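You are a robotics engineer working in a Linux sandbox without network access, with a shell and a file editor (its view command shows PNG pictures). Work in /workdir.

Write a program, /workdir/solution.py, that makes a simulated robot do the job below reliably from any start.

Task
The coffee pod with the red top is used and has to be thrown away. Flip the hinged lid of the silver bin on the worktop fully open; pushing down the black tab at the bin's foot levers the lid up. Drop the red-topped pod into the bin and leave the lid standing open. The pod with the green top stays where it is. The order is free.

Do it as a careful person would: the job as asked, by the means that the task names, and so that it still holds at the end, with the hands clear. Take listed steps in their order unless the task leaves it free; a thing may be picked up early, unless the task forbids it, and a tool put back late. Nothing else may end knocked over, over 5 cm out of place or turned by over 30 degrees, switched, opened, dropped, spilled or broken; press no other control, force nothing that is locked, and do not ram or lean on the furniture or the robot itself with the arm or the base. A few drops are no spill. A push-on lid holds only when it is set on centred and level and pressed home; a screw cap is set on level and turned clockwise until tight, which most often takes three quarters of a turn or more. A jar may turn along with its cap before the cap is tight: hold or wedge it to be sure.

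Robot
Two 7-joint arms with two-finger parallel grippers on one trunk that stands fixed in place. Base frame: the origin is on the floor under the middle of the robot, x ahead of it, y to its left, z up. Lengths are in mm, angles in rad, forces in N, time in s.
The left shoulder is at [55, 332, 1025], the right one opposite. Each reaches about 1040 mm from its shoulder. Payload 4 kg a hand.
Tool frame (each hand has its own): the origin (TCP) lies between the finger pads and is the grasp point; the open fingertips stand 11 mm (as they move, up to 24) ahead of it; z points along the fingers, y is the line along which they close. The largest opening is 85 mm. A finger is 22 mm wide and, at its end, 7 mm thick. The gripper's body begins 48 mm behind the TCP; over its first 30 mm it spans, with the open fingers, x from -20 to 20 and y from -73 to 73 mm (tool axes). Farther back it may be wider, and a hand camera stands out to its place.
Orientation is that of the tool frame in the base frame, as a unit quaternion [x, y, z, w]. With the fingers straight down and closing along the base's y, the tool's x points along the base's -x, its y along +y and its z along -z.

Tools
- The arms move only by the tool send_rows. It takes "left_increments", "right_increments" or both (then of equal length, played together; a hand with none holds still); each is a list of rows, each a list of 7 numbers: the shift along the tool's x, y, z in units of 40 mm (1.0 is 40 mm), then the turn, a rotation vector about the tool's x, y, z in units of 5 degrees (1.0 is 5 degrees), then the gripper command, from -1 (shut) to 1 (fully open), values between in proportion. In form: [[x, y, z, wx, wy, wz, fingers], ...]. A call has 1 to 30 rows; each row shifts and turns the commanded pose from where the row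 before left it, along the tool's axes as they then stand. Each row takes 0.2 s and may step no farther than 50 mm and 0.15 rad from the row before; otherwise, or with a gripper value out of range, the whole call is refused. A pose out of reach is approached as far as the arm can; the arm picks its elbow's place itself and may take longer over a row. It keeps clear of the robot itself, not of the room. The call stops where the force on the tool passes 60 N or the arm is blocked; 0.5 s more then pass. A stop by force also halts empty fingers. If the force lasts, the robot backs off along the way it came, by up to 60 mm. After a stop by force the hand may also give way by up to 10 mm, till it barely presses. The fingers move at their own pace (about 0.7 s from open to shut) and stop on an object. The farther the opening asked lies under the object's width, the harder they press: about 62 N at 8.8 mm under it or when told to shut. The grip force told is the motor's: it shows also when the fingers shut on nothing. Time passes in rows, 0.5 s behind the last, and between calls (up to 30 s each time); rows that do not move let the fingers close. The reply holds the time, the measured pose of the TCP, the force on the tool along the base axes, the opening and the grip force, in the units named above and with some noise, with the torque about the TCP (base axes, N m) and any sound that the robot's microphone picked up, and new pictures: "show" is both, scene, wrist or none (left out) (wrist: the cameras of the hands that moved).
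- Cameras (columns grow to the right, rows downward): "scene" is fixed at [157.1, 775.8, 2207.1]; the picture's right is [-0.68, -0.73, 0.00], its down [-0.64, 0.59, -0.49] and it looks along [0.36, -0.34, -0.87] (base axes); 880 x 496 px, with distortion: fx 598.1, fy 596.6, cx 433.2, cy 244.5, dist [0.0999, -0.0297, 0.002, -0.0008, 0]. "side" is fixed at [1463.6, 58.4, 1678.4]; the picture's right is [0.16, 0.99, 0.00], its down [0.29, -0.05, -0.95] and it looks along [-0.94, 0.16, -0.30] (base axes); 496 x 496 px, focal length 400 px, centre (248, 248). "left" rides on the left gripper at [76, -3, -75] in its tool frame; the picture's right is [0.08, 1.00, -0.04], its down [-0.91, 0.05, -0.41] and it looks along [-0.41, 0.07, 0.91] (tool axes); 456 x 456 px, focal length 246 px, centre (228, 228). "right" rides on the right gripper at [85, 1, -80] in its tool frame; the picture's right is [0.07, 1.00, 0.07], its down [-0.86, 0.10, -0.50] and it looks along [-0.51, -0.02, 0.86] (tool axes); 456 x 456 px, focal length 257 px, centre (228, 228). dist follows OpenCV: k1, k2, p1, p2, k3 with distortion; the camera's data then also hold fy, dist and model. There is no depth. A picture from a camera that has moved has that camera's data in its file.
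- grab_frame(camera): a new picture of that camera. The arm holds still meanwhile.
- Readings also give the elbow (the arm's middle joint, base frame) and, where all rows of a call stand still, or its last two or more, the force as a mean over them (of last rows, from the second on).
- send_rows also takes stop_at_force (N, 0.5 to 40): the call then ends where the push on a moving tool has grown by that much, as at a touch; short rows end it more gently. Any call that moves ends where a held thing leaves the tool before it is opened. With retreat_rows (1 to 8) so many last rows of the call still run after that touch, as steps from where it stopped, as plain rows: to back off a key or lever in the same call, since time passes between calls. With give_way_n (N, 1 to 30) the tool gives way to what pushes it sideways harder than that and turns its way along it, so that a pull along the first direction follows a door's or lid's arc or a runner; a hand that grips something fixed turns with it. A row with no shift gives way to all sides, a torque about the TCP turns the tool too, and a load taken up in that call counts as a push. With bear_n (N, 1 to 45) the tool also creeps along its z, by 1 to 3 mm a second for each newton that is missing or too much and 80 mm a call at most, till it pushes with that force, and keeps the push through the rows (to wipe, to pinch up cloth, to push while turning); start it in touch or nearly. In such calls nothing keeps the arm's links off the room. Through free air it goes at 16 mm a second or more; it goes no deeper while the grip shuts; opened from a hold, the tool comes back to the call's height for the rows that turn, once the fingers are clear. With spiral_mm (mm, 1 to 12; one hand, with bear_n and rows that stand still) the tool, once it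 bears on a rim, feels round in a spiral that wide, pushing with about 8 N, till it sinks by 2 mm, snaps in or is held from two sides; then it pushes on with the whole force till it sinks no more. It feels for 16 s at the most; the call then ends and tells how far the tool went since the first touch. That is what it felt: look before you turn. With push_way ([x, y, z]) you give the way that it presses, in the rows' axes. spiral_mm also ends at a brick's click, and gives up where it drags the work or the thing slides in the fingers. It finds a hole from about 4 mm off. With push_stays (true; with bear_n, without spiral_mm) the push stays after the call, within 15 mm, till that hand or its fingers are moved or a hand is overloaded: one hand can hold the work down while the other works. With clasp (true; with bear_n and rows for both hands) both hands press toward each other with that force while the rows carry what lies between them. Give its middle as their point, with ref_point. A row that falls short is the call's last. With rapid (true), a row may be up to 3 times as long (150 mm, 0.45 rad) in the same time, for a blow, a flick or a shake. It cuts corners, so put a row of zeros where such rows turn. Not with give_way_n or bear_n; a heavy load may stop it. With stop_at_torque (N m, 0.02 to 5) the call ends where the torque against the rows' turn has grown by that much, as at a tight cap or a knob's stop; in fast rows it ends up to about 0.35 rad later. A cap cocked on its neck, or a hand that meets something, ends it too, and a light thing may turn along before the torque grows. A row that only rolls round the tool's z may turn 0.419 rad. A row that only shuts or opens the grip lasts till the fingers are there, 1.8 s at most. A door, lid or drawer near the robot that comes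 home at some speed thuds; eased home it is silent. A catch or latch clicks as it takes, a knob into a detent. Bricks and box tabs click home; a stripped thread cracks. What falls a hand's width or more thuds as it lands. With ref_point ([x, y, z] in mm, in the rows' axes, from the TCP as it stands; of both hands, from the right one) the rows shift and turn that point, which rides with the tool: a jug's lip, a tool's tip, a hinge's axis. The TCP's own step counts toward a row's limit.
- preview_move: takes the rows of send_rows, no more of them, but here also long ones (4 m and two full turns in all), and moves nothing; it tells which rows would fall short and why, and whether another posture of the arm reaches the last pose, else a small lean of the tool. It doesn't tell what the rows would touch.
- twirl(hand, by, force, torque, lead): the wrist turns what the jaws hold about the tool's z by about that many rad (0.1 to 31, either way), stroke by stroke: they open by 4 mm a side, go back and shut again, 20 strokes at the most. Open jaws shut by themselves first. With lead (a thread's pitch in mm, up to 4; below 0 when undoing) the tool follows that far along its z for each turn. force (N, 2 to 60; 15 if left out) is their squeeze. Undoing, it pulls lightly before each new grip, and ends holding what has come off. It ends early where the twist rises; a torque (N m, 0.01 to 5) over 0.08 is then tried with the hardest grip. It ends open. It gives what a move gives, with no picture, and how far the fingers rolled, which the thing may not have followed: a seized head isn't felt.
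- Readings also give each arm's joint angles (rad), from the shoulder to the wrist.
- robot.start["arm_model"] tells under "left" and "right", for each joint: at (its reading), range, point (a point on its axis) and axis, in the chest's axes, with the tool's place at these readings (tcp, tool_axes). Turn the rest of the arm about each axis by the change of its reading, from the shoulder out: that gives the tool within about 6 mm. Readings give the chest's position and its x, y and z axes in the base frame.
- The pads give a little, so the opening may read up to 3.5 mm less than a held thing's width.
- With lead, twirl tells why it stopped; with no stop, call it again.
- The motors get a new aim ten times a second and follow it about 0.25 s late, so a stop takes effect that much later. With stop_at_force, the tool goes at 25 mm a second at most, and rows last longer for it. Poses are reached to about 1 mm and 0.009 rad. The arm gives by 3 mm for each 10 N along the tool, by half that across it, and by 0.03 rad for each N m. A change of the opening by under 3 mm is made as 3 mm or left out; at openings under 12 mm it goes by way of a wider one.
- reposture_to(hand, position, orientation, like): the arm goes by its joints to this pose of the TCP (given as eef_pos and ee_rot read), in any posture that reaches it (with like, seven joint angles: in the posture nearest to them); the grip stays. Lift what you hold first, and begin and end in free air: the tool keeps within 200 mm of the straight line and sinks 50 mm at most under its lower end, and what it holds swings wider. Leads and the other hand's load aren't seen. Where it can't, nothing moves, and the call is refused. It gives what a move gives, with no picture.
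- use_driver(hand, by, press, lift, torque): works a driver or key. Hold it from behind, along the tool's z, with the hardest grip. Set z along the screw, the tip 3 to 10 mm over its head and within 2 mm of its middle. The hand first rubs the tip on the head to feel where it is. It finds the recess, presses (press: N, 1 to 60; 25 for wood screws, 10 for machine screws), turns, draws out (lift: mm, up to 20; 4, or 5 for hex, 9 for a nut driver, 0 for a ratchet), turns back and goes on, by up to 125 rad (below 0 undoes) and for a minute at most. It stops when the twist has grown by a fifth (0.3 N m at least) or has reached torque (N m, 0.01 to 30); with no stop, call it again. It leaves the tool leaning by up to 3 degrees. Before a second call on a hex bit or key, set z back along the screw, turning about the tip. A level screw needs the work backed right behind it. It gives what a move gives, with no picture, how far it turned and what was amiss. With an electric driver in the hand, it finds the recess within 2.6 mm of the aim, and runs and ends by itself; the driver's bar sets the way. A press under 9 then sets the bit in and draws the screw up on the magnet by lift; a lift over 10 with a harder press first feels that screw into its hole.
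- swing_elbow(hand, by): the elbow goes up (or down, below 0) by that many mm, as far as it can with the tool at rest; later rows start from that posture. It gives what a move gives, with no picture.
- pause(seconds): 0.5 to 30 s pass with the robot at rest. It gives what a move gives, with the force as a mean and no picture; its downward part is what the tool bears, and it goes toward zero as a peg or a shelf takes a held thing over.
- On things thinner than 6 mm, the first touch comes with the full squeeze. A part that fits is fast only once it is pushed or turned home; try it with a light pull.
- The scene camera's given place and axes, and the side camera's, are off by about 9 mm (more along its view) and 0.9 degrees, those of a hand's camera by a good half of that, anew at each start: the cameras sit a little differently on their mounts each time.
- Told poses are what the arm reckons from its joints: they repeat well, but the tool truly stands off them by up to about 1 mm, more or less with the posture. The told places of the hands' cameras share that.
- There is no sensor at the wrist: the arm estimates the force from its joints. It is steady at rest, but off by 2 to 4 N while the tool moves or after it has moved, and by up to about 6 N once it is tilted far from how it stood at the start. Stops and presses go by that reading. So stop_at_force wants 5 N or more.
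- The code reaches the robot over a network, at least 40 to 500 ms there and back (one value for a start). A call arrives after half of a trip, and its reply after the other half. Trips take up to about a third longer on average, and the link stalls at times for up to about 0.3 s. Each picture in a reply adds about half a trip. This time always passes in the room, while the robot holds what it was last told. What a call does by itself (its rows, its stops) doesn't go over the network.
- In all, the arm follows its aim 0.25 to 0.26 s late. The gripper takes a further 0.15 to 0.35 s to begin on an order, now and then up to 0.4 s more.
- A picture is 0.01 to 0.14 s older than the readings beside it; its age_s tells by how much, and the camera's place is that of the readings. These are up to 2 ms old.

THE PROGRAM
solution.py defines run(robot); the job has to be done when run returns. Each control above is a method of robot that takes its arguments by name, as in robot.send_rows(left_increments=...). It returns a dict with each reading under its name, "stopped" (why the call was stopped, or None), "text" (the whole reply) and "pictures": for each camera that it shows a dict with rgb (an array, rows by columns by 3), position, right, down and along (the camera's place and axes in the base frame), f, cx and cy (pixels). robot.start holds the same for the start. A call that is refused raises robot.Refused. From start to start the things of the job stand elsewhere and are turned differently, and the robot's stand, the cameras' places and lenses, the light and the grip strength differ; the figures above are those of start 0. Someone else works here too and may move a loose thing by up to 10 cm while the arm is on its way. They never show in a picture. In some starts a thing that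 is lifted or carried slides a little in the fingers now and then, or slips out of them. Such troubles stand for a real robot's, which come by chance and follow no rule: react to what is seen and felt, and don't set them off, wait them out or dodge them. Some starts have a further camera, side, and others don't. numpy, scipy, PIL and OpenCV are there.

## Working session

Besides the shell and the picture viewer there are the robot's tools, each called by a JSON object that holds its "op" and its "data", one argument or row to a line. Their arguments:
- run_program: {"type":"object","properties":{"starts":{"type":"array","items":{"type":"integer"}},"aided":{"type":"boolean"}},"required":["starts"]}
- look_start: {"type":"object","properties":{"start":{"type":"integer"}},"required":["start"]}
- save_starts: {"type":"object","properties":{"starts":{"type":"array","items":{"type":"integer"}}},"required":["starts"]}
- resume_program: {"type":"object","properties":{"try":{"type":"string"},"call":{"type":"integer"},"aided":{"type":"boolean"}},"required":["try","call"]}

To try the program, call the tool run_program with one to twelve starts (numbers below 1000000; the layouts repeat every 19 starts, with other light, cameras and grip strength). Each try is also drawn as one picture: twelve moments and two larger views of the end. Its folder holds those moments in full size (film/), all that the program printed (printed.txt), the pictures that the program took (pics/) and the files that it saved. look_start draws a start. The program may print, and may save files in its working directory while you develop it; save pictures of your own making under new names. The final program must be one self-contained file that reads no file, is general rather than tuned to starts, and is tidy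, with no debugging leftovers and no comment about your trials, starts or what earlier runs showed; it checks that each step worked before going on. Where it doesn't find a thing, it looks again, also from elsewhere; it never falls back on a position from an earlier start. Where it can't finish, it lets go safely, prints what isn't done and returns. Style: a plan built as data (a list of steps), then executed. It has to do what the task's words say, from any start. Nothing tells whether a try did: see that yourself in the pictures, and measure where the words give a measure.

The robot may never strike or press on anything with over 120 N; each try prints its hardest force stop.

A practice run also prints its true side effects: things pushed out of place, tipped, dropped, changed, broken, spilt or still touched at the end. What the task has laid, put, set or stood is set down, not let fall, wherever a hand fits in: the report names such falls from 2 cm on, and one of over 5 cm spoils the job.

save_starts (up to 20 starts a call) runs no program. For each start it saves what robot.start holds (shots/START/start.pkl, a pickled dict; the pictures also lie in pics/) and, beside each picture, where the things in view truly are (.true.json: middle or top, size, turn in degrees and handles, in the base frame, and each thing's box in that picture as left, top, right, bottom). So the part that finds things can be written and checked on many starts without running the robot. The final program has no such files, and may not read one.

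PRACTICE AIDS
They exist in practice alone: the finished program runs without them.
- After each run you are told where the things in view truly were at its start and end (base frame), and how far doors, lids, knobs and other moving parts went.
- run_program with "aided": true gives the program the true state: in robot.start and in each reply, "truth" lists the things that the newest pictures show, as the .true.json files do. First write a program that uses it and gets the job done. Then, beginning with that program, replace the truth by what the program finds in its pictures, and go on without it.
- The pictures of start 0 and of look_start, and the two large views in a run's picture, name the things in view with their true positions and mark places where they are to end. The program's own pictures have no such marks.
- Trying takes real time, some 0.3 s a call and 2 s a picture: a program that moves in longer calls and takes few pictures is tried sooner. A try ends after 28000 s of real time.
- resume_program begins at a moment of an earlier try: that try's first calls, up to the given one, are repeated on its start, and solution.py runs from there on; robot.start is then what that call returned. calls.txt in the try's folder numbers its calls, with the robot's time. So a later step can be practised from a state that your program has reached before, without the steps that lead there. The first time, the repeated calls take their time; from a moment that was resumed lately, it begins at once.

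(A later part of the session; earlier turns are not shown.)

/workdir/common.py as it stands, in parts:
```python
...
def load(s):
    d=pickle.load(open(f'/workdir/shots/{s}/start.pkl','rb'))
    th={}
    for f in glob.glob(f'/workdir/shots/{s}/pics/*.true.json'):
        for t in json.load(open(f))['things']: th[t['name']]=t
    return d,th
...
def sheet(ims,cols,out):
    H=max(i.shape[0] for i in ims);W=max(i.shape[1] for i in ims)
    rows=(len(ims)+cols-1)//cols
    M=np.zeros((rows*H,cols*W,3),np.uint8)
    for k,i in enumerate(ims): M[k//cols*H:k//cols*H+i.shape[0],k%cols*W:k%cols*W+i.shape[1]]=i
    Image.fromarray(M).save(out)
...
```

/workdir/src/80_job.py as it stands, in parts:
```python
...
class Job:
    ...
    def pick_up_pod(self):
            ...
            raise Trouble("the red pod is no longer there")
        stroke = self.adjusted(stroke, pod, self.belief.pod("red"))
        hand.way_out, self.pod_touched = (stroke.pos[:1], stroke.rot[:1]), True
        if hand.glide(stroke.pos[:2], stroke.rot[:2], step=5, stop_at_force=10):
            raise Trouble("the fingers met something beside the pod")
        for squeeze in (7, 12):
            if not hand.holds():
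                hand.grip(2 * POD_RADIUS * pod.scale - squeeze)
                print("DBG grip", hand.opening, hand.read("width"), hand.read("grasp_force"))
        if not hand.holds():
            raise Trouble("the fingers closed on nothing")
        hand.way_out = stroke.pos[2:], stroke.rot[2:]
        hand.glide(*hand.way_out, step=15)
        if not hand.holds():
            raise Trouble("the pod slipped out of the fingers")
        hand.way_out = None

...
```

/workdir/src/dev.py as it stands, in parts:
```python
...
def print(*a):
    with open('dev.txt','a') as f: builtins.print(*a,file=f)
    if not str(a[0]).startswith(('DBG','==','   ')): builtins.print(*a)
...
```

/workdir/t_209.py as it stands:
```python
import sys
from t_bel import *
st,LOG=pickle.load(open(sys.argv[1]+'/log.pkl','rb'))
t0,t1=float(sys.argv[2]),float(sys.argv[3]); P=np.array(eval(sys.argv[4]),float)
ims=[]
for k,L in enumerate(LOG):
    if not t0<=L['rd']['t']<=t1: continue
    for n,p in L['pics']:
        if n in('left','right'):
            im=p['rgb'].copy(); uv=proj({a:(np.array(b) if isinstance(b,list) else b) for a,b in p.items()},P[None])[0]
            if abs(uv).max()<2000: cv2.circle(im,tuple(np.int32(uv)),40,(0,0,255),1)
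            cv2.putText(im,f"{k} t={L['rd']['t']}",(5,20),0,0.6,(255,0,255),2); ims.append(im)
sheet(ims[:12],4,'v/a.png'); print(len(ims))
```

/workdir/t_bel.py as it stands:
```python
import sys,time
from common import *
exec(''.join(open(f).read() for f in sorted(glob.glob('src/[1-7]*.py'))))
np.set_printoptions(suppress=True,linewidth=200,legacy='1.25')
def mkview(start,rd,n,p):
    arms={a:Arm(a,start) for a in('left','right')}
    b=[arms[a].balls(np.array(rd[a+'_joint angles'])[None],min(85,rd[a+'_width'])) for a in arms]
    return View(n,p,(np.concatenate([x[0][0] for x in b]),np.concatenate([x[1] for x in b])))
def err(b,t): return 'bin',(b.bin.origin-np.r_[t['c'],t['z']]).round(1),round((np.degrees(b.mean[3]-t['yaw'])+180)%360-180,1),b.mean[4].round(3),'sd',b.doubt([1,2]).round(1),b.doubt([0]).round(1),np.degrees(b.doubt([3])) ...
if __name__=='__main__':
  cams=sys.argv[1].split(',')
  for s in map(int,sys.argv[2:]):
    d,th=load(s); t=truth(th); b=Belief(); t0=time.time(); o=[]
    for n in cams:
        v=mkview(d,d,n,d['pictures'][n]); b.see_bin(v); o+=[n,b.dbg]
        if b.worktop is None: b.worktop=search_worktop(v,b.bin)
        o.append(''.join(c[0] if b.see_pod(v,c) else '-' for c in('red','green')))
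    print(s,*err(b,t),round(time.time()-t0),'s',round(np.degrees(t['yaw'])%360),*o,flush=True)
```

{"op": "run_program", "data": {
  "starts": [240,241,242,243,244,246,229,230],
  "aided": true
}}

```text
start 240: the program ran to its end; ended at 353 s after 226 calls; force stops 0; side effects: pod dark on the floor; picture: runs/016_start240/film.png
truly, at the start (base frame, mm): trash can lid middle [726.0, 252.0, 1287.0], turned to -0.0 degrees (shut 0.0, open 94.0); dark roast pod middle [868.0, 85.0, 946.0], turned 92.0 degrees; house blend pod middle [473.0, 280.0, 946.0], turned -40.0 degrees; trash can pedal middle [590.0, 312.0, 963.0], turned to -0.0 degrees (shut 0.0, open 6.0); trash can middle [727.0, 252.0, 1097.0], turned -114.0 degrees
truly, at the end (base frame, mm): trash can lid middle [862.0, 192.0, 1398.0], turned to 94.0 degrees (shut 0.0, open 94.0); trash can top [727.0, 252.0, 948.0], turned -114.0 degrees
truly, parts that move: trash can lid turns from 0 (shut) to 94 (open) degrees: -0 at the start, -0 to 94 on the way, 94 at the end; trash can pedal turns from 0 (shut) to 6 (open) degrees: -0 at the start, -0 to 6.5 on the way, -0 at the end; peninsula top drawer slides from 0 (shut) to 410 (open) mm: 0 at the start, 0 to 0 on the way, 0 at the end; filter tap lever turns from 0 (shut) to 60 (open) degrees: 0 at the start, 0 to 0 on the way, 0 at the end
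harness: noside False moved False
TRUE pod [868.0, 85.0, 946.0]
harness: let fall from [ 732.   42. 1469.]
drop_pod: the pod slipped out of the fingers
TRUE pod [1357.0, -593.0, 28.0]
find_pod: no picture shows the red pod
find_pod: no picture shows the red pod
Not done: the red pod is not in the bin.

start 241: the program ran to its end; ended at 176 s after 99 calls; force stops 0; side effects: none; picture: runs/016_start241/film.png
truly, at the start (base frame, mm): trash can lid middle [624.0, 390.0, 1270.0], turned to -0.0 degrees (shut 0.0, open 94.0); dark roast pod middle [717.0, 103.0, 929.0], turned 110.0 degrees; trash can pedal middle [478.0, 361.0, 946.0], turned to -0.0 degrees (shut 0.0, open 6.0); trash can middle [625.0, 391.0, 1080.0], turned -79.0 degrees; house blend pod middle [504.0, 654.0, 929.0], turned -88.0 degrees
truly, at the end (base frame, mm): trash can lid middle [770.0, 420.0, 1381.0], turned to 94.0 degrees (shut 0.0, open 94.0); trash can pedal middle [478.0, 361.0, 946.0], turned to -0.0 degrees (shut 0.0, open 6.0)
truly, parts that move: trash can lid turns from 0 (shut) to 94 (open) degrees: -0 at the start, -0 to 94 on the way, 94 at the end; trash can pedal turns from 0 (shut) to 6 (open) degrees: -0 at the start, -0 to 6.5 on the way, -0 at the end; peninsula top drawer slides from 0 (shut) to 410 (open) mm: 0 at the start, 0 to 0 on the way, 0 at the end; filter tap lever turns from 0 (shut) to 60 (open) degrees: 0 at the start, 0 to 0 on the way, 0 at the end; kitchen faucet lever turns from 0 (shut) to 60 (open) degrees: 0 at the start, 0 to 0 on the way, 0 at the end
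harness: noside False moved False
TRUE pod [717.0, 103.0, 929.0]
harness: let fall from [ 733.  127. 1073.]
drop_pod: the pod slipped out of the fingers
TRUE pod [746.0, 94.0, 927.0]
harness: let fall from [ 718.  122. 1047.]
drop_pod: the pod slipped out of the fingers
TRUE pod [697.0, 184.0, 927.0]
TRUE pod [619.0, 389.0, 1313.0]
TRUE pod [585.0, 345.0, 951.0]

start 242: the program ran to its end; ended at 255 s after 154 calls; force stops 0; side effects: pod dark on the floor; picture: runs/016_start242/film.png
truly, at the start (base frame, mm): trash can lid middle [739.0, -33.0, 1278.0], turned to -0.0 degrees (shut 0.0, open 94.0); dark roast pod middle [411.0, -178.0, 937.0], turned 152.0 degrees; house blend pod middle [534.0, 253.0, 937.0], turned -97.0 degrees; trash can pedal middle [688.0, 107.0, 954.0], turned to -0.0 degrees (shut 0.0, open 6.0)
truly, at the end (base frame, mm): trash can lid middle [790.0, -173.0, 1389.0], turned to 94.0 degrees (shut 0.0, open 94.0); dark roast pod middle [396.0, 196.0, 20.0], turned 164.0 degrees
truly, parts that move: trash can lid turns from 0 (shut) to 94 (open) degrees: -0 at the start, -0 to 94 on the way, 94 at the end; trash can pedal turns from 0 (shut) to 6 (open) degrees: -0 at the start, -0 to 6.5 on the way, -0 at the end; peninsula top drawer slides from 0 (shut) to 410 (open) mm: 0 at the start, 0 to 0 on the way, 0 at the end
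harness: noside True moved False
TRUE pod [411.0, -178.0, 937.0]
harness: let fall from [ 510.  -21. 1113.]
drop_pod: the pod slipped out of the fingers
TRUE pod [396.0, 196.0, 20.0]
find_pod: no picture shows the red pod
find_pod: no picture shows the red pod
Not done: the red pod is not in the bin.

start 243: the program ran to its end; ended at 295 s after 174 calls; force stops 0; side effects: none; picture: runs/016_start243/film.png
truly, at the start (base frame, mm): trash can lid middle [699.0, 85.0, 1269.0], turned to -0.0 degrees (shut 0.0, open 94.0); dark roast pod middle [905.0, -167.0, 927.0], turned -127.0 degrees; house blend pod middle [485.0, 256.0, 927.0], turned -46.0 degrees; trash can pedal middle [579.0, -4.0, 945.0], turned to -0.0 degrees (shut 0.0, open 6.0); trash can middle [699.0, 86.0, 1078.0], turned -53.0 degrees
truly, at the end (base frame, mm): trash can lid middle [818.0, 174.0, 1380.0], turned to 94.0 degrees (shut 0.0, open 94.0); dark roast pod middle [962.0, -34.0, 925.0], turned 3.0 degrees
truly, parts that move: trash can lid turns from 0 (shut) to 94 (open) degrees: -0 at the start, -0 to 94 on the way, 94 at the end; trash can pedal turns from 0 (shut) to 6 (open) degrees: -0 at the start, -0 to 6.5 on the way, -0 at the end; peninsula top drawer slides from 0 (shut) to 410 (open) mm: 0 at the start, 0 to 0 on the way, 0 at the end
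harness: noside False moved True
TRUE pod [905.0, -167.0, 927.0]
harness: belief shifted [-46. -43.   0.]
pick_up_pod: it doesn't stand where it was seen before
harness: let fall from [ 897. -161. 1030.]
drop_pod: the pod slipped out of the fingers
TRUE pod [962.0, -34.0, 925.0]
pick_up_pod: the red pod is no longer there
pick_up_pod: the red pod is no longer there
pick_up_pod: the red pod is no longer there
pick_up_pod: the red pod is no longer there
pick_up_pod: the red pod is no longer there
pick_up_pod: the red pod is no longer there
pick_up_pod: the red pod is no longer there
pick_up_pod: the red pod is no longer there
pick_up_pod: the red pod is no longer there
Not done: the red pod is not in the bin.

start 244: the program ran to its end; ended at 380 s after 224 calls; force stops 0; side effects: none; picture: runs/016_start244/film.png
truly, at the start (base frame, mm): trash can lid middle [609.0, 335.0, 1281.0], turned to -0.0 degrees (shut 0.0, open 94.0); dark roast pod middle [771.0, 71.0, 940.0], turned -178.0 degrees; trash can pedal middle [532.0, 207.0, 957.0], turned to -0.0 degrees (shut 0.0, open 6.0); trash can middle [610.0, 336.0, 1091.0], turned -31.0 degrees; house blend pod middle [509.0, 511.0, 940.0], turned -86.0 degrees
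truly, at the end (base frame, mm): trash can lid middle [686.0, 463.0, 1392.0], turned to 94.0 degrees (shut 0.0, open 94.0); dark roast pod middle [1080.0, -89.0, 938.0], turned -71.0 degrees; trash can top [610.0, 336.0, 942.0], turned -31.0 degrees; filter tap lever middle [974.0, -234.0, 1001.0], turned to 0.0 degrees (shut 0.0, open 60.0); trash can pedal middle [532.0, 207.0, 957.0], turned to -0.0 degrees (shut 0.0, open 6.0); side plate middle [712.0, -272.0, 714.0], turned -62.0 degrees; house blend pod middle [509.0, 511.0, 940.0], turned -86.0 degrees
truly, parts that move: trash can lid turns from 0 (shut) to 94 (open) degrees: -0 at the start, -0 to 94 on the way, 94 at the end; trash can pedal turns from 0 (shut) to 6 (open) degrees: -0 at the start, -0 to 6.5 on the way, -0 at the end; peninsula top drawer slides from 0 (shut) to 410 (open) mm: 0 at the start, 0 to 0 on the way, 0 at the end; filter tap lever turns from 0 (shut) to 60 (open) degrees: 0 at the start, 0 to 0 on the way, 0 at the end; kitchen faucet lever turns from 0 (shut) to 60 (open) degrees: 0 at the start, 0 to 0 on the way, 0 at the end
harness: noside True moved False
TRUE pod [771.0, 71.0, 940.0]
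harness: let fall from [ 755.   62. 1068.]
drop_pod: the pod slipped out of the fingers
TRUE pod [925.0, 77.0, 938.0]
harness: let fall from [ 889.   73. 1068.]
drop_pod: the pod slipped out of the fingers
TRUE pod [1080.0, -89.0, 938.0]
find_pod: no picture shows the red pod
find_pod: no picture shows the red pod
Not done: the red pod is not in the bin.

start 246: the program ran to its end; ended at 330 s after 183 calls; force stops 0; side effects: none; picture: runs/016_start246/film.png
truly, at the start (base frame, mm): trash can lid middle [663.0, 31.0, 1285.0], turned to -0.0 degrees (shut 0.0, open 94.0); dark roast pod middle [583.0, -185.0, 943.0], turned 174.0 degrees; house blend pod middle [581.0, 398.0, 943.0], turned -97.0 degrees; trash can pedal middle [552.0, -68.0, 960.0], turned to -0.0 degrees (shut 0.0, open 6.0); trash can middle [664.0, 32.0, 1094.0], turned -48.0 degrees
truly, at the end (base frame, mm): trash can lid middle [775.0, 130.0, 1395.0], turned to 94.0 degrees (shut 0.0, open 94.0); dark roast pod middle [584.0, 8.0, 965.0], turned -119.0 degrees; trash can pedal middle [552.0, -68.0, 960.0], turned to -0.0 degrees (shut 0.0, open 6.0); trash can middle [664.0, 32.0, 1094.0], turned -48.0 degrees; side plate middle [579.0, -373.0, 717.0], turned -70.0 degrees
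truly, parts that move: trash can lid turns from 0 (shut) to 94 (open) degrees: -0 at the start, -0 to 94 on the way, 94 at the end; trash can pedal turns from 0 (shut) to 6 (open) degrees: -0 at the start, -0 to 6.5 on the way, -0 at the end; filter tap lever turns from 0 (shut) to 60 (open) degrees: 0 at the start, 0 to 0 on the way, 0 at the end; peninsula top drawer slides from 0 (shut) to 410 (open) mm: 0 at the start, 0 to 0 on the way, 0 at the end; kitchen faucet lever turns from 0 (shut) to 60 (open) degrees: 0 at the start, 0 to 0 on the way, 0 at the end
harness: noside True moved True
TRUE pod [583.0, -185.0, 943.0]
harness: belief shifted [-69. -11.   0.]
pick_up_pod: it doesn't stand where it was seen before
harness: let fall from [ 603. -189. 1097.]
drop_pod: the pod slipped out of the fingers
TRUE pod [557.0, -195.0, 941.0]
harness: let fall from [ 542. -194. 1231.]
drop_pod: the pod slipped out of the fingers
TRUE pod [696.0, -158.0, 943.0]
drop_pod: the pod slipped out of the fingers
TRUE pod [671.0, 34.0, 1328.0]
find_pod: the right arm was stopped on its way: stopped (right hand): the held thing left the tool; the commanded pose is now the measured one
TRUE pod [584.0, 8.0, 965.0]

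start 229: the program ran to its end; ended at 264 s after 150 calls; force stops 0; side effects: pod dark on the floor; picture: runs/016_start229/film.png
truly, at the start (base frame, mm): trash can lid middle [648.0, 214.0, 1271.0], turned to -0.0 degrees (shut 0.0, open 94.0); dark roast pod middle [912.0, 18.0, 929.0], turned -155.0 degrees; house blend pod middle [437.0, 288.0, 929.0], turned -40.0 degrees; trash can pedal middle [499.0, 209.0, 947.0], turned to -0.0 degrees (shut 0.0, open 6.0); trash can middle [649.0, 214.0, 1080.0], turned -88.0 degrees
truly, at the end (base frame, mm): 
truly, parts that move: trash can lid turns from 0 (shut) to 94 (open) degrees: -0 at the start, -0 to 94 on the way, 94 at the end; trash can pedal turns from 0 (shut) to 6 (open) degrees: -0 at the start, -0 to 6.5 on the way, -0 at the end; peninsula top drawer slides from 0 (shut) to 410 (open) mm: 0 at the start, 0 to 0 on the way, 0 at the end
harness: noside True moved True
TRUE pod [912.0, 18.0, 929.0]
harness: belief shifted [-55. -17.   0.]
pick_up_pod: it doesn't stand where it was seen before
harness: let fall from [ 808.   -6. 1417.]
drop_pod: the pod slipped out of the fingers
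find_pod: no picture shows the red pod

start 230: the program ran to its end; ended at 362 s after 202 calls; force stops 0; side effects: none; picture: runs/016_start230/film.png
truly, at the start (base frame, mm): trash can lid middle [489.0, 517.0, 1272.0], turned to -0.0 degrees (shut 0.0, open 94.0); dark roast pod middle [703.0, 286.0, 931.0], turned -108.0 degrees; house blend pod middle [436.0, 771.0, 931.0], turned -85.0 degrees; trash can middle [489.0, 518.0, 1082.0], turned 18.0 degrees
truly, at the end (base frame, mm): trash can lid middle [444.0, 659.0, 1383.0], turned to 94.0 degrees (shut 0.0, open 94.0); dark roast pod middle [1012.0, 296.0, 931.0], turned -41.0 degrees; trash can top [489.0, 518.0, 933.0], turned 18.0 degrees
truly, parts that move: trash can lid turns from 0 (shut) to 94 (open) degrees: -0 at the start, -0 to 94 on the way, 94 at the end; trash can pedal turns from 0 (shut) to 6 (open) degrees: -0 at the start, -0 to 6.5 on the way, -0 at the end; filter tap lever turns from 0 (shut) to 60 (open) degrees: 0 at the start, 0 to 0 on the way, 0 at the end; peninsula top drawer slides from 0 (shut) to 410 (open) mm: 0 at the start, 0 to 0 on the way, 0 at the end; kitchen faucet lever turns from 0 (shut) to 60 (open) degrees: 0 at the start, 0 to 0 on the way, 0 at the end
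harness: noside True moved False
TRUE pod [703.0, 286.0, 931.0]
harness: let fall from [ 670.  356. 1192.]
drop_pod: the pod slipped out of the fingers
TRUE pod [1012.0, 296.0, 931.0]
find_pod: no picture shows the red pod
find_pod: no picture shows the red pod
Not done: the red pod is not in the bin.
```

```bash
cd /workdir && grep -n -B3 -A12 "671.0" runs/016_start246/dev.txt | cut -c1-200; tail -30 runs/016_start246/calls.txt | cut -c1-250; grep -v grab runs/015_start216/calls.txt | cut -c1-220 | tail -45
```

```text
86-drop_pod: the pod slipped out of the fingers
87-== let_go t=214.7 cpu=0.0 bin [661.7  31.9 920.3] 221.5 0.998 sd 0.9 lid 94.0 red [ 695.1 -155.3] ['bin', 'green', 'heading', 'red'] [288. 109. 352. 213.] [('right', 42), ('left', 86), ('right', 79
88-== let_go t=214.7 cpu=0.0 bin [661.7  31.9 920.3] 221.5 0.998 sd 0.9 lid 94.0 red [ 695.1 -155.3] ['bin', 'green', 'heading', 'red'] [288. 109. 352. 213.] [('right', 42), ('left', 86), ('right', 79
89:TRUE pod [671.0, 34.0, 1328.0]
90-   study ['scene', 'right'] {'bin', 'green'}
91-   fallen ['right'] (array([857.87294463, 395.5309401 , 917.87472107]), 0.34967962191429663)
92-   fallen ['scene'] (array([467.23314913, 185.9741339 , 917.87472107]), 0.03948212626596657)
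93-   fallen ['right'] (array([857.87294463, 395.5309401 , 917.87472107]), 0.34967962191429663)
94-   travel left [ 780.  416. 1119.] 54 t=222.3 cpu=0.0 
95-   study ['scene', 'left'] {'bin'}
96-   fallen ['left'] (array([870.86011422, 537.2687079 , 917.87472107]), 0.12441233043523886)
97-   fallen ['left'] (array([870.86011422, 537.2687079 , 917.87472107]), 0.12441233043523886)
98-   travel right [ 632.  -70. 1329.] 62 t=226.9 cpu=0.1 raised
99-== find_pod t=226.9 cpu=4.9 bin [661.9  31.6 920.5] 221.4 0.997 sd 0.8 lid 94.0 red [ 695.1 -155.3] ['bin', 'green', 'heading', 'red'] [288. 109. 352. 213.] [('right', 42), ('left', 86), ('right', 
100-find_pod: the right arm was stopped on its way: stopped (right hand): the held thing left the tool; the commanded pose is now the measured one
101-== let_go t=226.9 cpu=0.0 bin [661.9  31.6 920.5] 221.4 0.997 sd 0.8 lid 94.0 red [ 695.1 -155.3] ['bin', 'green', 'heading', 'red'] [288. 109. 352. 213.] [('right', 42), ('left', 86), ('right', 7
154 284.4 s grab_frame
155 289.0 s reposture_to
156 290.6 s reposture_to
157 291.6 s reposture_to
158 293.2 s reposture_to
159 293.3 s grab_frame
160 293.6 s grab_frame
161 297.9 s reposture_to
162 298.0 s grab_frame
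163 298.3 s grab_frame
164 302.8 s reposture_to
165 302.9 s grab_frame
166 303.2 s grab_frame
167 308.9 s reposture_to
168 310.6 s reposture_to
169 310.8 s grab_frame
170 311.0 s grab_frame
171 316.3 s reposture_to
172 316.4 s grab_frame
173 316.7 s grab_frame
174 320.6 s reposture_to
175 321.6 s reposture_to
176 323.3 s reposture_to
177 323.5 s grab_frame
178 323.7 s grab_frame
179 327.0 s reposture_to
180 329.5 s reposture_to
181 329.7 s grab_frame
182 329.9 s grab_frame
183 330.2 s grab_frame
56 125.7 s send_rows
57 128.0 s send_rows
58 130.0 s send_rows
59 133.8 s reposture_to
60 138.4 s reposture_to
61 139.7 s reposture_to
62 141.5 s reposture_to
63 144.0 s reposture_to
64 146.1 s reposture_to
68 150.0 s reposture_to
69 151.5 s reposture_to
70 152.9 s reposture_to
71 154.7 s reposture_to
72 156.7 s reposture_to
76 163.1 s reposture_to
80 168.1 s reposture_to
81 169.4 s reposture_to
82 170.7 s reposture_to
83 171.8 s reposture_to
84 173.8 s reposture_to
85 175.9 s reposture_to
89 181.6 s reposture_to
93 187.7 s reposture_to
94 188.9 s reposture_to
95 190.3 s reposture_to
96 191.5 s reposture_to
97 192.8 s reposture_to
101 197.1 s reposture_to
102 198.4 s reposture_to
103 200.1 s reposture_to
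107 207.5 s reposture_to
108 210.6 s reposture_to
109 212.5 s send_rows
110 213.7 s reposture_to
111 215.4 s reposture_to
112 218.1 s reposture_to
113 219.9 s reposture_to
115 225.2 s send_rows
116 227.7 s send_rows
117 229.4 s send_rows
118 232.0 s reposture_to
149 268.6 s reposture_to
150 271.0 s reposture_to
151 272.0 s reposture_to
152 273.4 s reposture_to
```

```bash
cd /workdir && sed -n 76,86p runs/016_start246/dev.txt | cut -c1-150; cat > t_slip.py <<'E'
import sys
from t_bel import *
ims=[]
for r,t0,t1 in [('016_start246',200,230),('015_start216',128,147),('015_start216',228,232.1),('015_start209',88,91),('015_start209',295,308),('015_start195',60,130)]:
    st,LOG=pickle.load(open(f'runs/{r}/log.pkl','rb'))
    last=None
    for k,L in enumerate(LOG):
        rd=L['rd']
        if t0<=rd['t']<=t1 and rd['t']!=last:
            last=rd['t']
            print(r,rd['t'],rd['stopped'],rd.get('heard'),[(rd[h+'_width'],rd[h+'_grasp_force'],Rotation.from_quat(rd[h+'_ee_rot']).as_matrix()[2].round(2)) for h in('left','right')])
        if r=='016_start246' and t0<=rd['t']<=t1: ims+=[p['rgb'] for n,p in L['pics'] if n=='right']
sheet(ims,3,'v/a.png')
E
python t_slip.py; grep -h "DBG grip\|DBG drop\|slipped" runs/01[356]*/dev.txt | tr '\n' ';' | sed 's/DBG grip/\nG/g' | cut -c1-150
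```

```text
   fallen ['right'] (array([ 694.65034271, -154.89874139,  917.87472107]), 0.6350834401073132)
== find_pod t=175.9 cpu=3.4 bin [662.   31.9 920.2] 221.5 0.999 sd 1.0 lid 94.0 red [ 694.7 -154.9] ['bin', 'green', 'heading', 'red'] [288. 109. 352.
   travel left [ 141.  633. 1185.] 173 t=186.1 cpu=0.1 
   travel right [ 676. -190. 1020.] 79 t=197.1 cpu=0.2 
   study ['right'] {'bin'}
   fallen ['right'] (array([ 695.07826524, -155.25212543,  917.87472107]), 0.4244143403853964)
DBG grip 39.99683001276572 42.7 19.3
== pick_up_pod t=205.3 cpu=3.3 bin [661.7  31.9 920.3] 221.5 0.998 sd 0.9 lid 94.0 red [ 695.1 -155.3] ['bin', 'green', 'heading', 'red'] [288. 109. 3
   travel right [ 654.   28. 1330.] 38 t=214.7 cpu=0.2 raised
== drop_pod t=214.7 cpu=0.7 bin [661.7  31.9 920.3] 221.5 0.998 sd 0.9 lid 94.0 red [ 695.1 -155.3] ['bin', 'green', 'heading', 'red'] [288. 109. 352.
drop_pod: the pod slipped out of the fingers
016_start246 214.7 None thud [(39.6, 0.1, array([ 0.05, -0.01, -1.  ])), (40.3, 4.7, array([ 0.73, -0.13, -0.67]))]
016_start246 222.3 None thud [(39.6, 0.0, array([ 0.46,  0.13, -0.88])), (40.3, 4.8, array([ 0.73, -0.13, -0.67]))]
016_start246 226.9 stopped (right hand): the held thing left the tool; the commanded pose is now the measured one thud [(39.6, 0.1, array([ 0.46,  0.13, -0.88])), (38.9, 0.1, array([ 0.67, -0.15, -0.72]))]
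015_start216 146.1 stopped (right hand): the held thing left the tool; the commanded pose is now the measured one thud [(0.0, 71.1, array([ 0.44, -0.07, -0.9 ])), (38.2, 0.1, array([0.84, 0.44, 0.32]))]
015_start216 232.0 stopped (left hand): the held thing left the tool; the commanded pose is now the measured one thud, thud [(30.8, 0.0, array([ 0.92,  0.08, -0.38])), (38.2, 0.1, array([-0.1 ,  0.14, -0.99]))]
015_start209 90.9 None click [(68.0, 0.2, array([-0.39,  0.  , -0.92])), (85.3, 0.0, array([ 0.,  0., -1.]))]
015_start209 307.5 None click [(49.6, 0.1, array([ 0.47,  0.04, -0.88])), (85.3, 0.0, array([ 0.,  0., -1.]))]
015_start195 60.0 None click [(85.2, 0.0, array([ 0.46,  0.76, -0.46])), (0.0, 32.2, array([-0.39,  0.59, -0.71]))]
015_start195 76.1 None click [(0.0, 35.7, array([-0.28, -0.86,  0.42])), (0.0, 31.7, array([-0.39,  0.59, -0.7 ]))]
015_start195 86.6 None click [(0.0, 36.3, array([-0.35, -0.88,  0.33])), (0.0, 32.2, array([-0.39,  0.57, -0.72]))]
015_start195 114.6 None click [(0.0, 36.6, array([ 0.1 , -0.41, -0.9 ])), (85.2, 0.0, array([ 0.39,  0.  , -0.92]))]

G 42.832493182874835 46.0 17.3;DBG drop 46.0 17.4;
G 42.99851355415883 46.3 4.3;
G 38.99851355415883 46.3 19.4;DBG drop 46.3 19.8;
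G 42.85156180553681 46.0 20.7;DBG drop 46.0 20.9;
G 43.3112006469396 46.0 16.5;DBG drop 46.0 15.7;
G 42.69248077340663 44.4 56.7;
G 42.65705428334273 44.4 3.7;
G 38.65705428334273 44.4 22.6;drop_pod: the pod slipped out of the fingers;
G 43.09028808197303 45.9 20.1;DBG drop 45.9 20.5;
G 42.13319041757313 46.4 18.7;DBG drop 46.0 17.3;
G 42.666843596915164 46.0 17.6;DBG drop 46.0 17.7;
G 43.18268281835316 46.0 19.5;DBG drop 46.0 20.8;
G 42.8588829168903 44.8 18.4;DBG drop 44.8 17.8;
G 43.19569328764299 46.1 17.8;DBG drop 46.1 17.5;
G 40.1619416543752 47.2 56.1;DBG drop 47.2 56.0;
G 39.73559336357002 44.8 32.1;DBG drop 44.8 32.4;
G 39.92304243878949 46.4 25.7;DBG drop 46.0 24.4;
G 39.95581248854227 46.3 22.0;pick_up_pod: the pod slipped out of the fingers;
G 39.90848938715153 43.5 21.1;drop_pod: the pod slipped out of the fingers;
G 40.06749330928596 46.8 48.6;drop_pod: the pod slipped out of the fingers;
G 39.90930540967257 42.9 16.6;drop_pod: the pod slipped out of the fingers;
G 40.00050373580064 45.6 31.5;DBG drop 44.4 27.4;
G 39.99331776199921 45.2 43.4;DBG drop 45.2 43.1;
G 39.93607804657985 46.4 46.0;DBG drop 45.2 39.7;
G 39.792204055464794 44.4 20.7;DBG drop 44.4 20.9;
G 39.97767271523041 43.9 23.9;drop_pod: the pod slipped out of the fingers;
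G 39.95591166398283 46.2 43.0;drop_pod: the pod slipped out of the fingers;
G 39.6933649156353 43.9 17.2;drop_pod: the pod slipped out of the fingers;
G 40.07677832826803 44.7 18.7;drop_pod: the pod slipped out of the fingers;
G 40.19265757535588 46.3 28.2;drop_pod: the pod slipped out of the fingers;
G 40.21372376065093 45.5 18.3;DBG drop 45.2 17.7;
G 39.90658599894332 46.0 21.3;drop_pod: the pod slipped out of the fingers;
G 39.929609352755676 46.1 19.3;drop_pod: the pod slipped out of the fingers;
G 40.532482178348644 48.0 33.0;drop_pod: the pod slipped out of the fingers;
G 40.671567897689336 46.8 31.4;drop_pod: the pod slipped out of the fingers;
G 39.98437295223368 43.9 28.4;drop_pod: the pod slipped out of the fingers;
G 40.02082623295742 57.6 75.5;drop_pod: the pod slipped out of the fingers;
G 39.99683001276572 42.7 19.3;drop_pod: the pod slipped out of the fingers;
```

View /workdir/v/a.png

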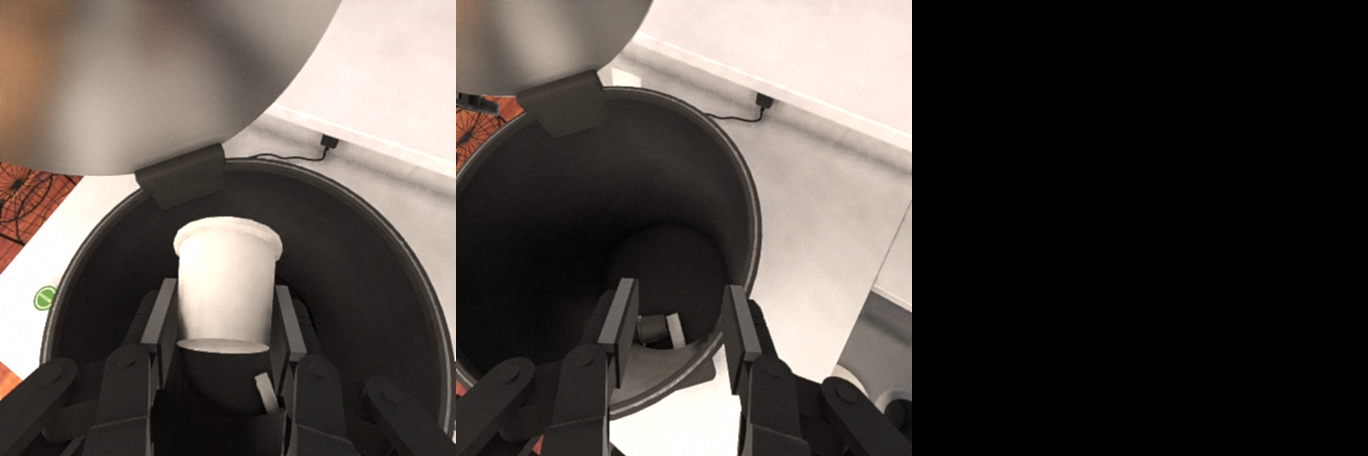

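```bash
cd /workdir && grep -A40 "harness: let" runs/016_start243/dev.txt | grep -v "let_go\|study" | cut -c1-130; grep -A200 "harness: let" runs/016_start230/dev.txt | grep -v "let_go\|study" | uniq | cut -c1-110 | head -50; python t_209.py runs/016_start243 120 200 "[962,-34,925]"; cp v/a.png v/b.png; python t_209.py runs/016_start230 150 260 "[1012,296,931]"
```

```text
harness: let fall from [ 897. -161. 1030.]
   travel right [ 787. -104. 1274.] 44 t=138.7 cpu=0.2 raised
== drop_pod t=138.7 cpu=0.7 bin [700.7  83.2 906.7] 216.5 1.001 sd 1.8 lid 94.0 red [ 904.8 -169.1] ['bin', 'green', 'heading', 'r
drop_pod: the pod slipped out of the fingers
TRUE pod [962.0, -34.0, 925.0]
   fallen ['right'] (array([957.54865056, 465.35091956, 904.43268506]), 0.46229760266799896)
   fallen ['scene', 'side'] (array([963.22778523, -35.12939246, 904.43268506]), 0.650188978454767)
   fallen ['right'] (array([957.54865056, 465.35091956, 904.43268506]), 0.46229760266799896)
   travel right [ 865. -104. 1080.] 46 t=145.7 cpu=0.1 
   fallen ['right'] (array([962.88455374, -37.71940066, 904.43268506]), 0.42562705830321906)
== find_pod t=145.7 cpu=4.4 bin [700.7  83.9 906.1] 216.6 1.0 sd 1.4 lid 94.0 red [962.9 -37.7] ['bin', 'green', 'heading', 'red']
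   travel right [902. -69. 979.] 81 t=154.5 cpu=0.0 
   fallen ['right'] (array([963.37810715, -35.58588004, 904.43268506]), 0.2178398715901917)
== pick_up_pod t=154.5 cpu=2.6 bin [700.7  83.9 906.1] 216.6 1.0 sd 1.4 lid 94.0 red [962.9 -37.7] ['bin', 'green', 'heading', 're
pick_up_pod: the red pod is no longer there
   fallen ['right'] (array([963.37810715, -35.58588004, 904.43268506]), 0.19184695021984582)
   fallen ['scene', 'side'] (array([962.99780983, -36.15908693, 904.43268506]), 0.6880877083288677)
   fallen ['right'] (array([963.37810715, -35.58588004, 904.43268506]), 0.19184695021984582)
   travel right [ 866. -107. 1082.] 44 t=165.0 cpu=0.1 
   fallen ['right'] (array([963.70453734, -37.03293767, 904.43268506]), 0.5683338117582724)
== find_pod t=165.0 cpu=4.5 bin [700.7  84.  906.1] 216.6 1.0 sd 1.4 lid 94.0 red [963.7 -37. ] ['bin', 'green', 'heading', 'red']
   travel right [902. -68. 976.] 81 t=173.2 cpu=0.0 
   fallen ['right'] (array([963.81779343, -35.47262395, 904.43268506]), 0.2571366316505394)
== pick_up_pod t=173.2 cpu=2.8 bin [700.7  84.  906.1] 216.6 1.0 sd 1.4 lid 94.0 red [963.7 -37. ] ['bin', 'green', 'heading', 're
pick_up_pod: the red pod is no longer there
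   fallen ['right'] (array([963.81779343, -35.47262395, 904.43268506]), 0.20917683777287124)
   fallen ['scene', 'side'] (array([963.47456194, -36.06263215, 904.43268506]), 0.6846148806691476)
   fallen ['right'] (array([963.81779343, -35.47262395, 904.43268506]), 0.20917683777287124)
   travel right [ 867. -109. 1078.] 43 t=180.6 cpu=0.0 
harness: let fall from [ 670.  356. 1192.]
   travel left [ 546.  409. 1408.] 46 t=122.0 cpu=0.2 raised
== drop_pod t=122.0 cpu=0.7 bin [488.1 517.3 909.2] 287.4 1.002 sd 2.0 lid 94.5 red [703.1 284.3] ['bin', 'gre
drop_pod: the pod slipped out of the fingers
TRUE pod [1012.0, 296.0, 931.0]
   fallen ['left'] (array([912.40445882, 815.06164091, 909.65499909]), 0.22170980030748605)
   fallen ['scene'] (array([354.29956762, 591.19626446, 909.65499909]), 0.06347576889033966)
   fallen ['left'] (array([912.40445882, 815.06164091, 909.65499909]), 0.22170980030748605)
   travel left [ 747.  679. 1211.] 1 t=127.7 cpu=0.0 
   fallen ['left'] (array([914.05255396, 590.04627641, 909.65499909]), 0.1419061946498385)
   travel left [ 588.  326. 1109.] 56 t=137.3 cpu=0.1 
   fallen ['left'] (array([380.78305271, 403.66238668, 909.65499909]), 0.20270037609928457)
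   travel left [ 445.  486. 1287.] 60 t=145.2 cpu=0.1 
DBG inbin False [0.13 0.68]
   fallen ['left'] (array([380.78305271, 403.66238668, 909.65499909]), 0.20270030946413778)
   travel right [ 367.  304. 1110.] 59 t=155.5 cpu=0.1 
   fallen ['right'] (array([341.45754915, 506.15529945, 909.65499909]), 0.276945167441665)
   travel right [ 310.  390. 1103.] 63 t=160.0 cpu=0.0 
   fallen ['right'] (array([306.00748692, 508.55965368, 909.65499909]), 0.1638204221906549)
   travel right [ 368. -420. 1111.] 174 t=168.0 cpu=0.0 
   travel left [ 658.  270. 1123.] 62 t=173.6 cpu=0.5 
   fallen ['left'] (array([392.88584024, 376.50063408, 909.65499909]), 0.04407357674780936)
   travel left [ 634.  363. 1090.] 55 t=180.2 cpu=0.0 
   fallen ['left'] (array([446.21985787, 350.13907587, 909.65499909]), 0.08161337609935307)
   travel left [ 559.  213. 1112.] 65 t=184.4 cpu=0.0 
   fallen ['left'] (array([371.33487602, 430.63861717, 909.65499909]), 0.13114411937730286)
   travel left [ 432.  278. 1096.] 61 t=189.3 cpu=0.0 
   fallen ['left'] (array([352.79630977, 468.78134326, 909.65499909]), 0.2712029998034807)
   travel left [ 653.  408. 1100.] 8 t=199.9 cpu=0.1 
   fallen ['left'] (array([816.58243877, 637.42874667, 909.65499909]), 0.11908351064762072)
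   travel left [ 512.  136. 1099.] 63 t=206.5 cpu=0.1 
   fallen ['left'] (array([402.20568719, 120.2920925 , 909.65499909]), 0.21153846153846154)
   travel left [ 349.   69. 1113.] 62 t=211.7 cpu=0.0 
   fallen ['left'] (array([385.62055385,  69.17502145, 909.65499909]), 0.1998952745846466)
   travel left [ 818.  502. 1107.] 32 t=220.8 cpu=0.0 
   fallen ['left'] (array([869.53764439, 818.01118991, 909.65499909]), 0.27915222651552385)
   travel left [ 436.  486. 1301.] 61 t=229.1 cpu=0.1 
DBG inbin False [0.14 0.68]
== find_pod t=229.1 cpu=31.4 bin [488.8 518.7 908.7] 287.5 0.999 sd 0.9 lid 94.5 red [703.4 286.8] ['bin', 'gr
find_pod: no picture shows the red pod
   fallen ['left'] (array([461.61106786, 101.19981741, 909.65499909]), 0.3133148299095539)
   fallen ['scene'] (array([356.8447624 , 594.61301666, 909.65499909]), 0.06428571428571428)
   fallen ['left'] (array([461.61106786, 101.19981741, 909.65499909]), 0.3133148299095539)
   travel left [ 415.   83. 1130.] 62 t=238.3 cpu=0.1 
   fallen ['left'] (array([314.56707804, 323.28266104, 909.65499909]), 0.1999719106794432)
   travel left [ 255.  294. 1115.] 61 t=244.0 cpu=0.0 
   fallen ['left'] (array([335.30156599, 430.49777662, 909.65499909]), 0.14615826733950912)
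   travel left [ 438.  492. 1302.] 57 t=253.1 cpu=0.1 
DBG inbin False [0.11 0.68]
   fallen ['left'] (array([335.30156599, 430.49777662, 909.65499909]), 0.14615818301463013)
12
15
```

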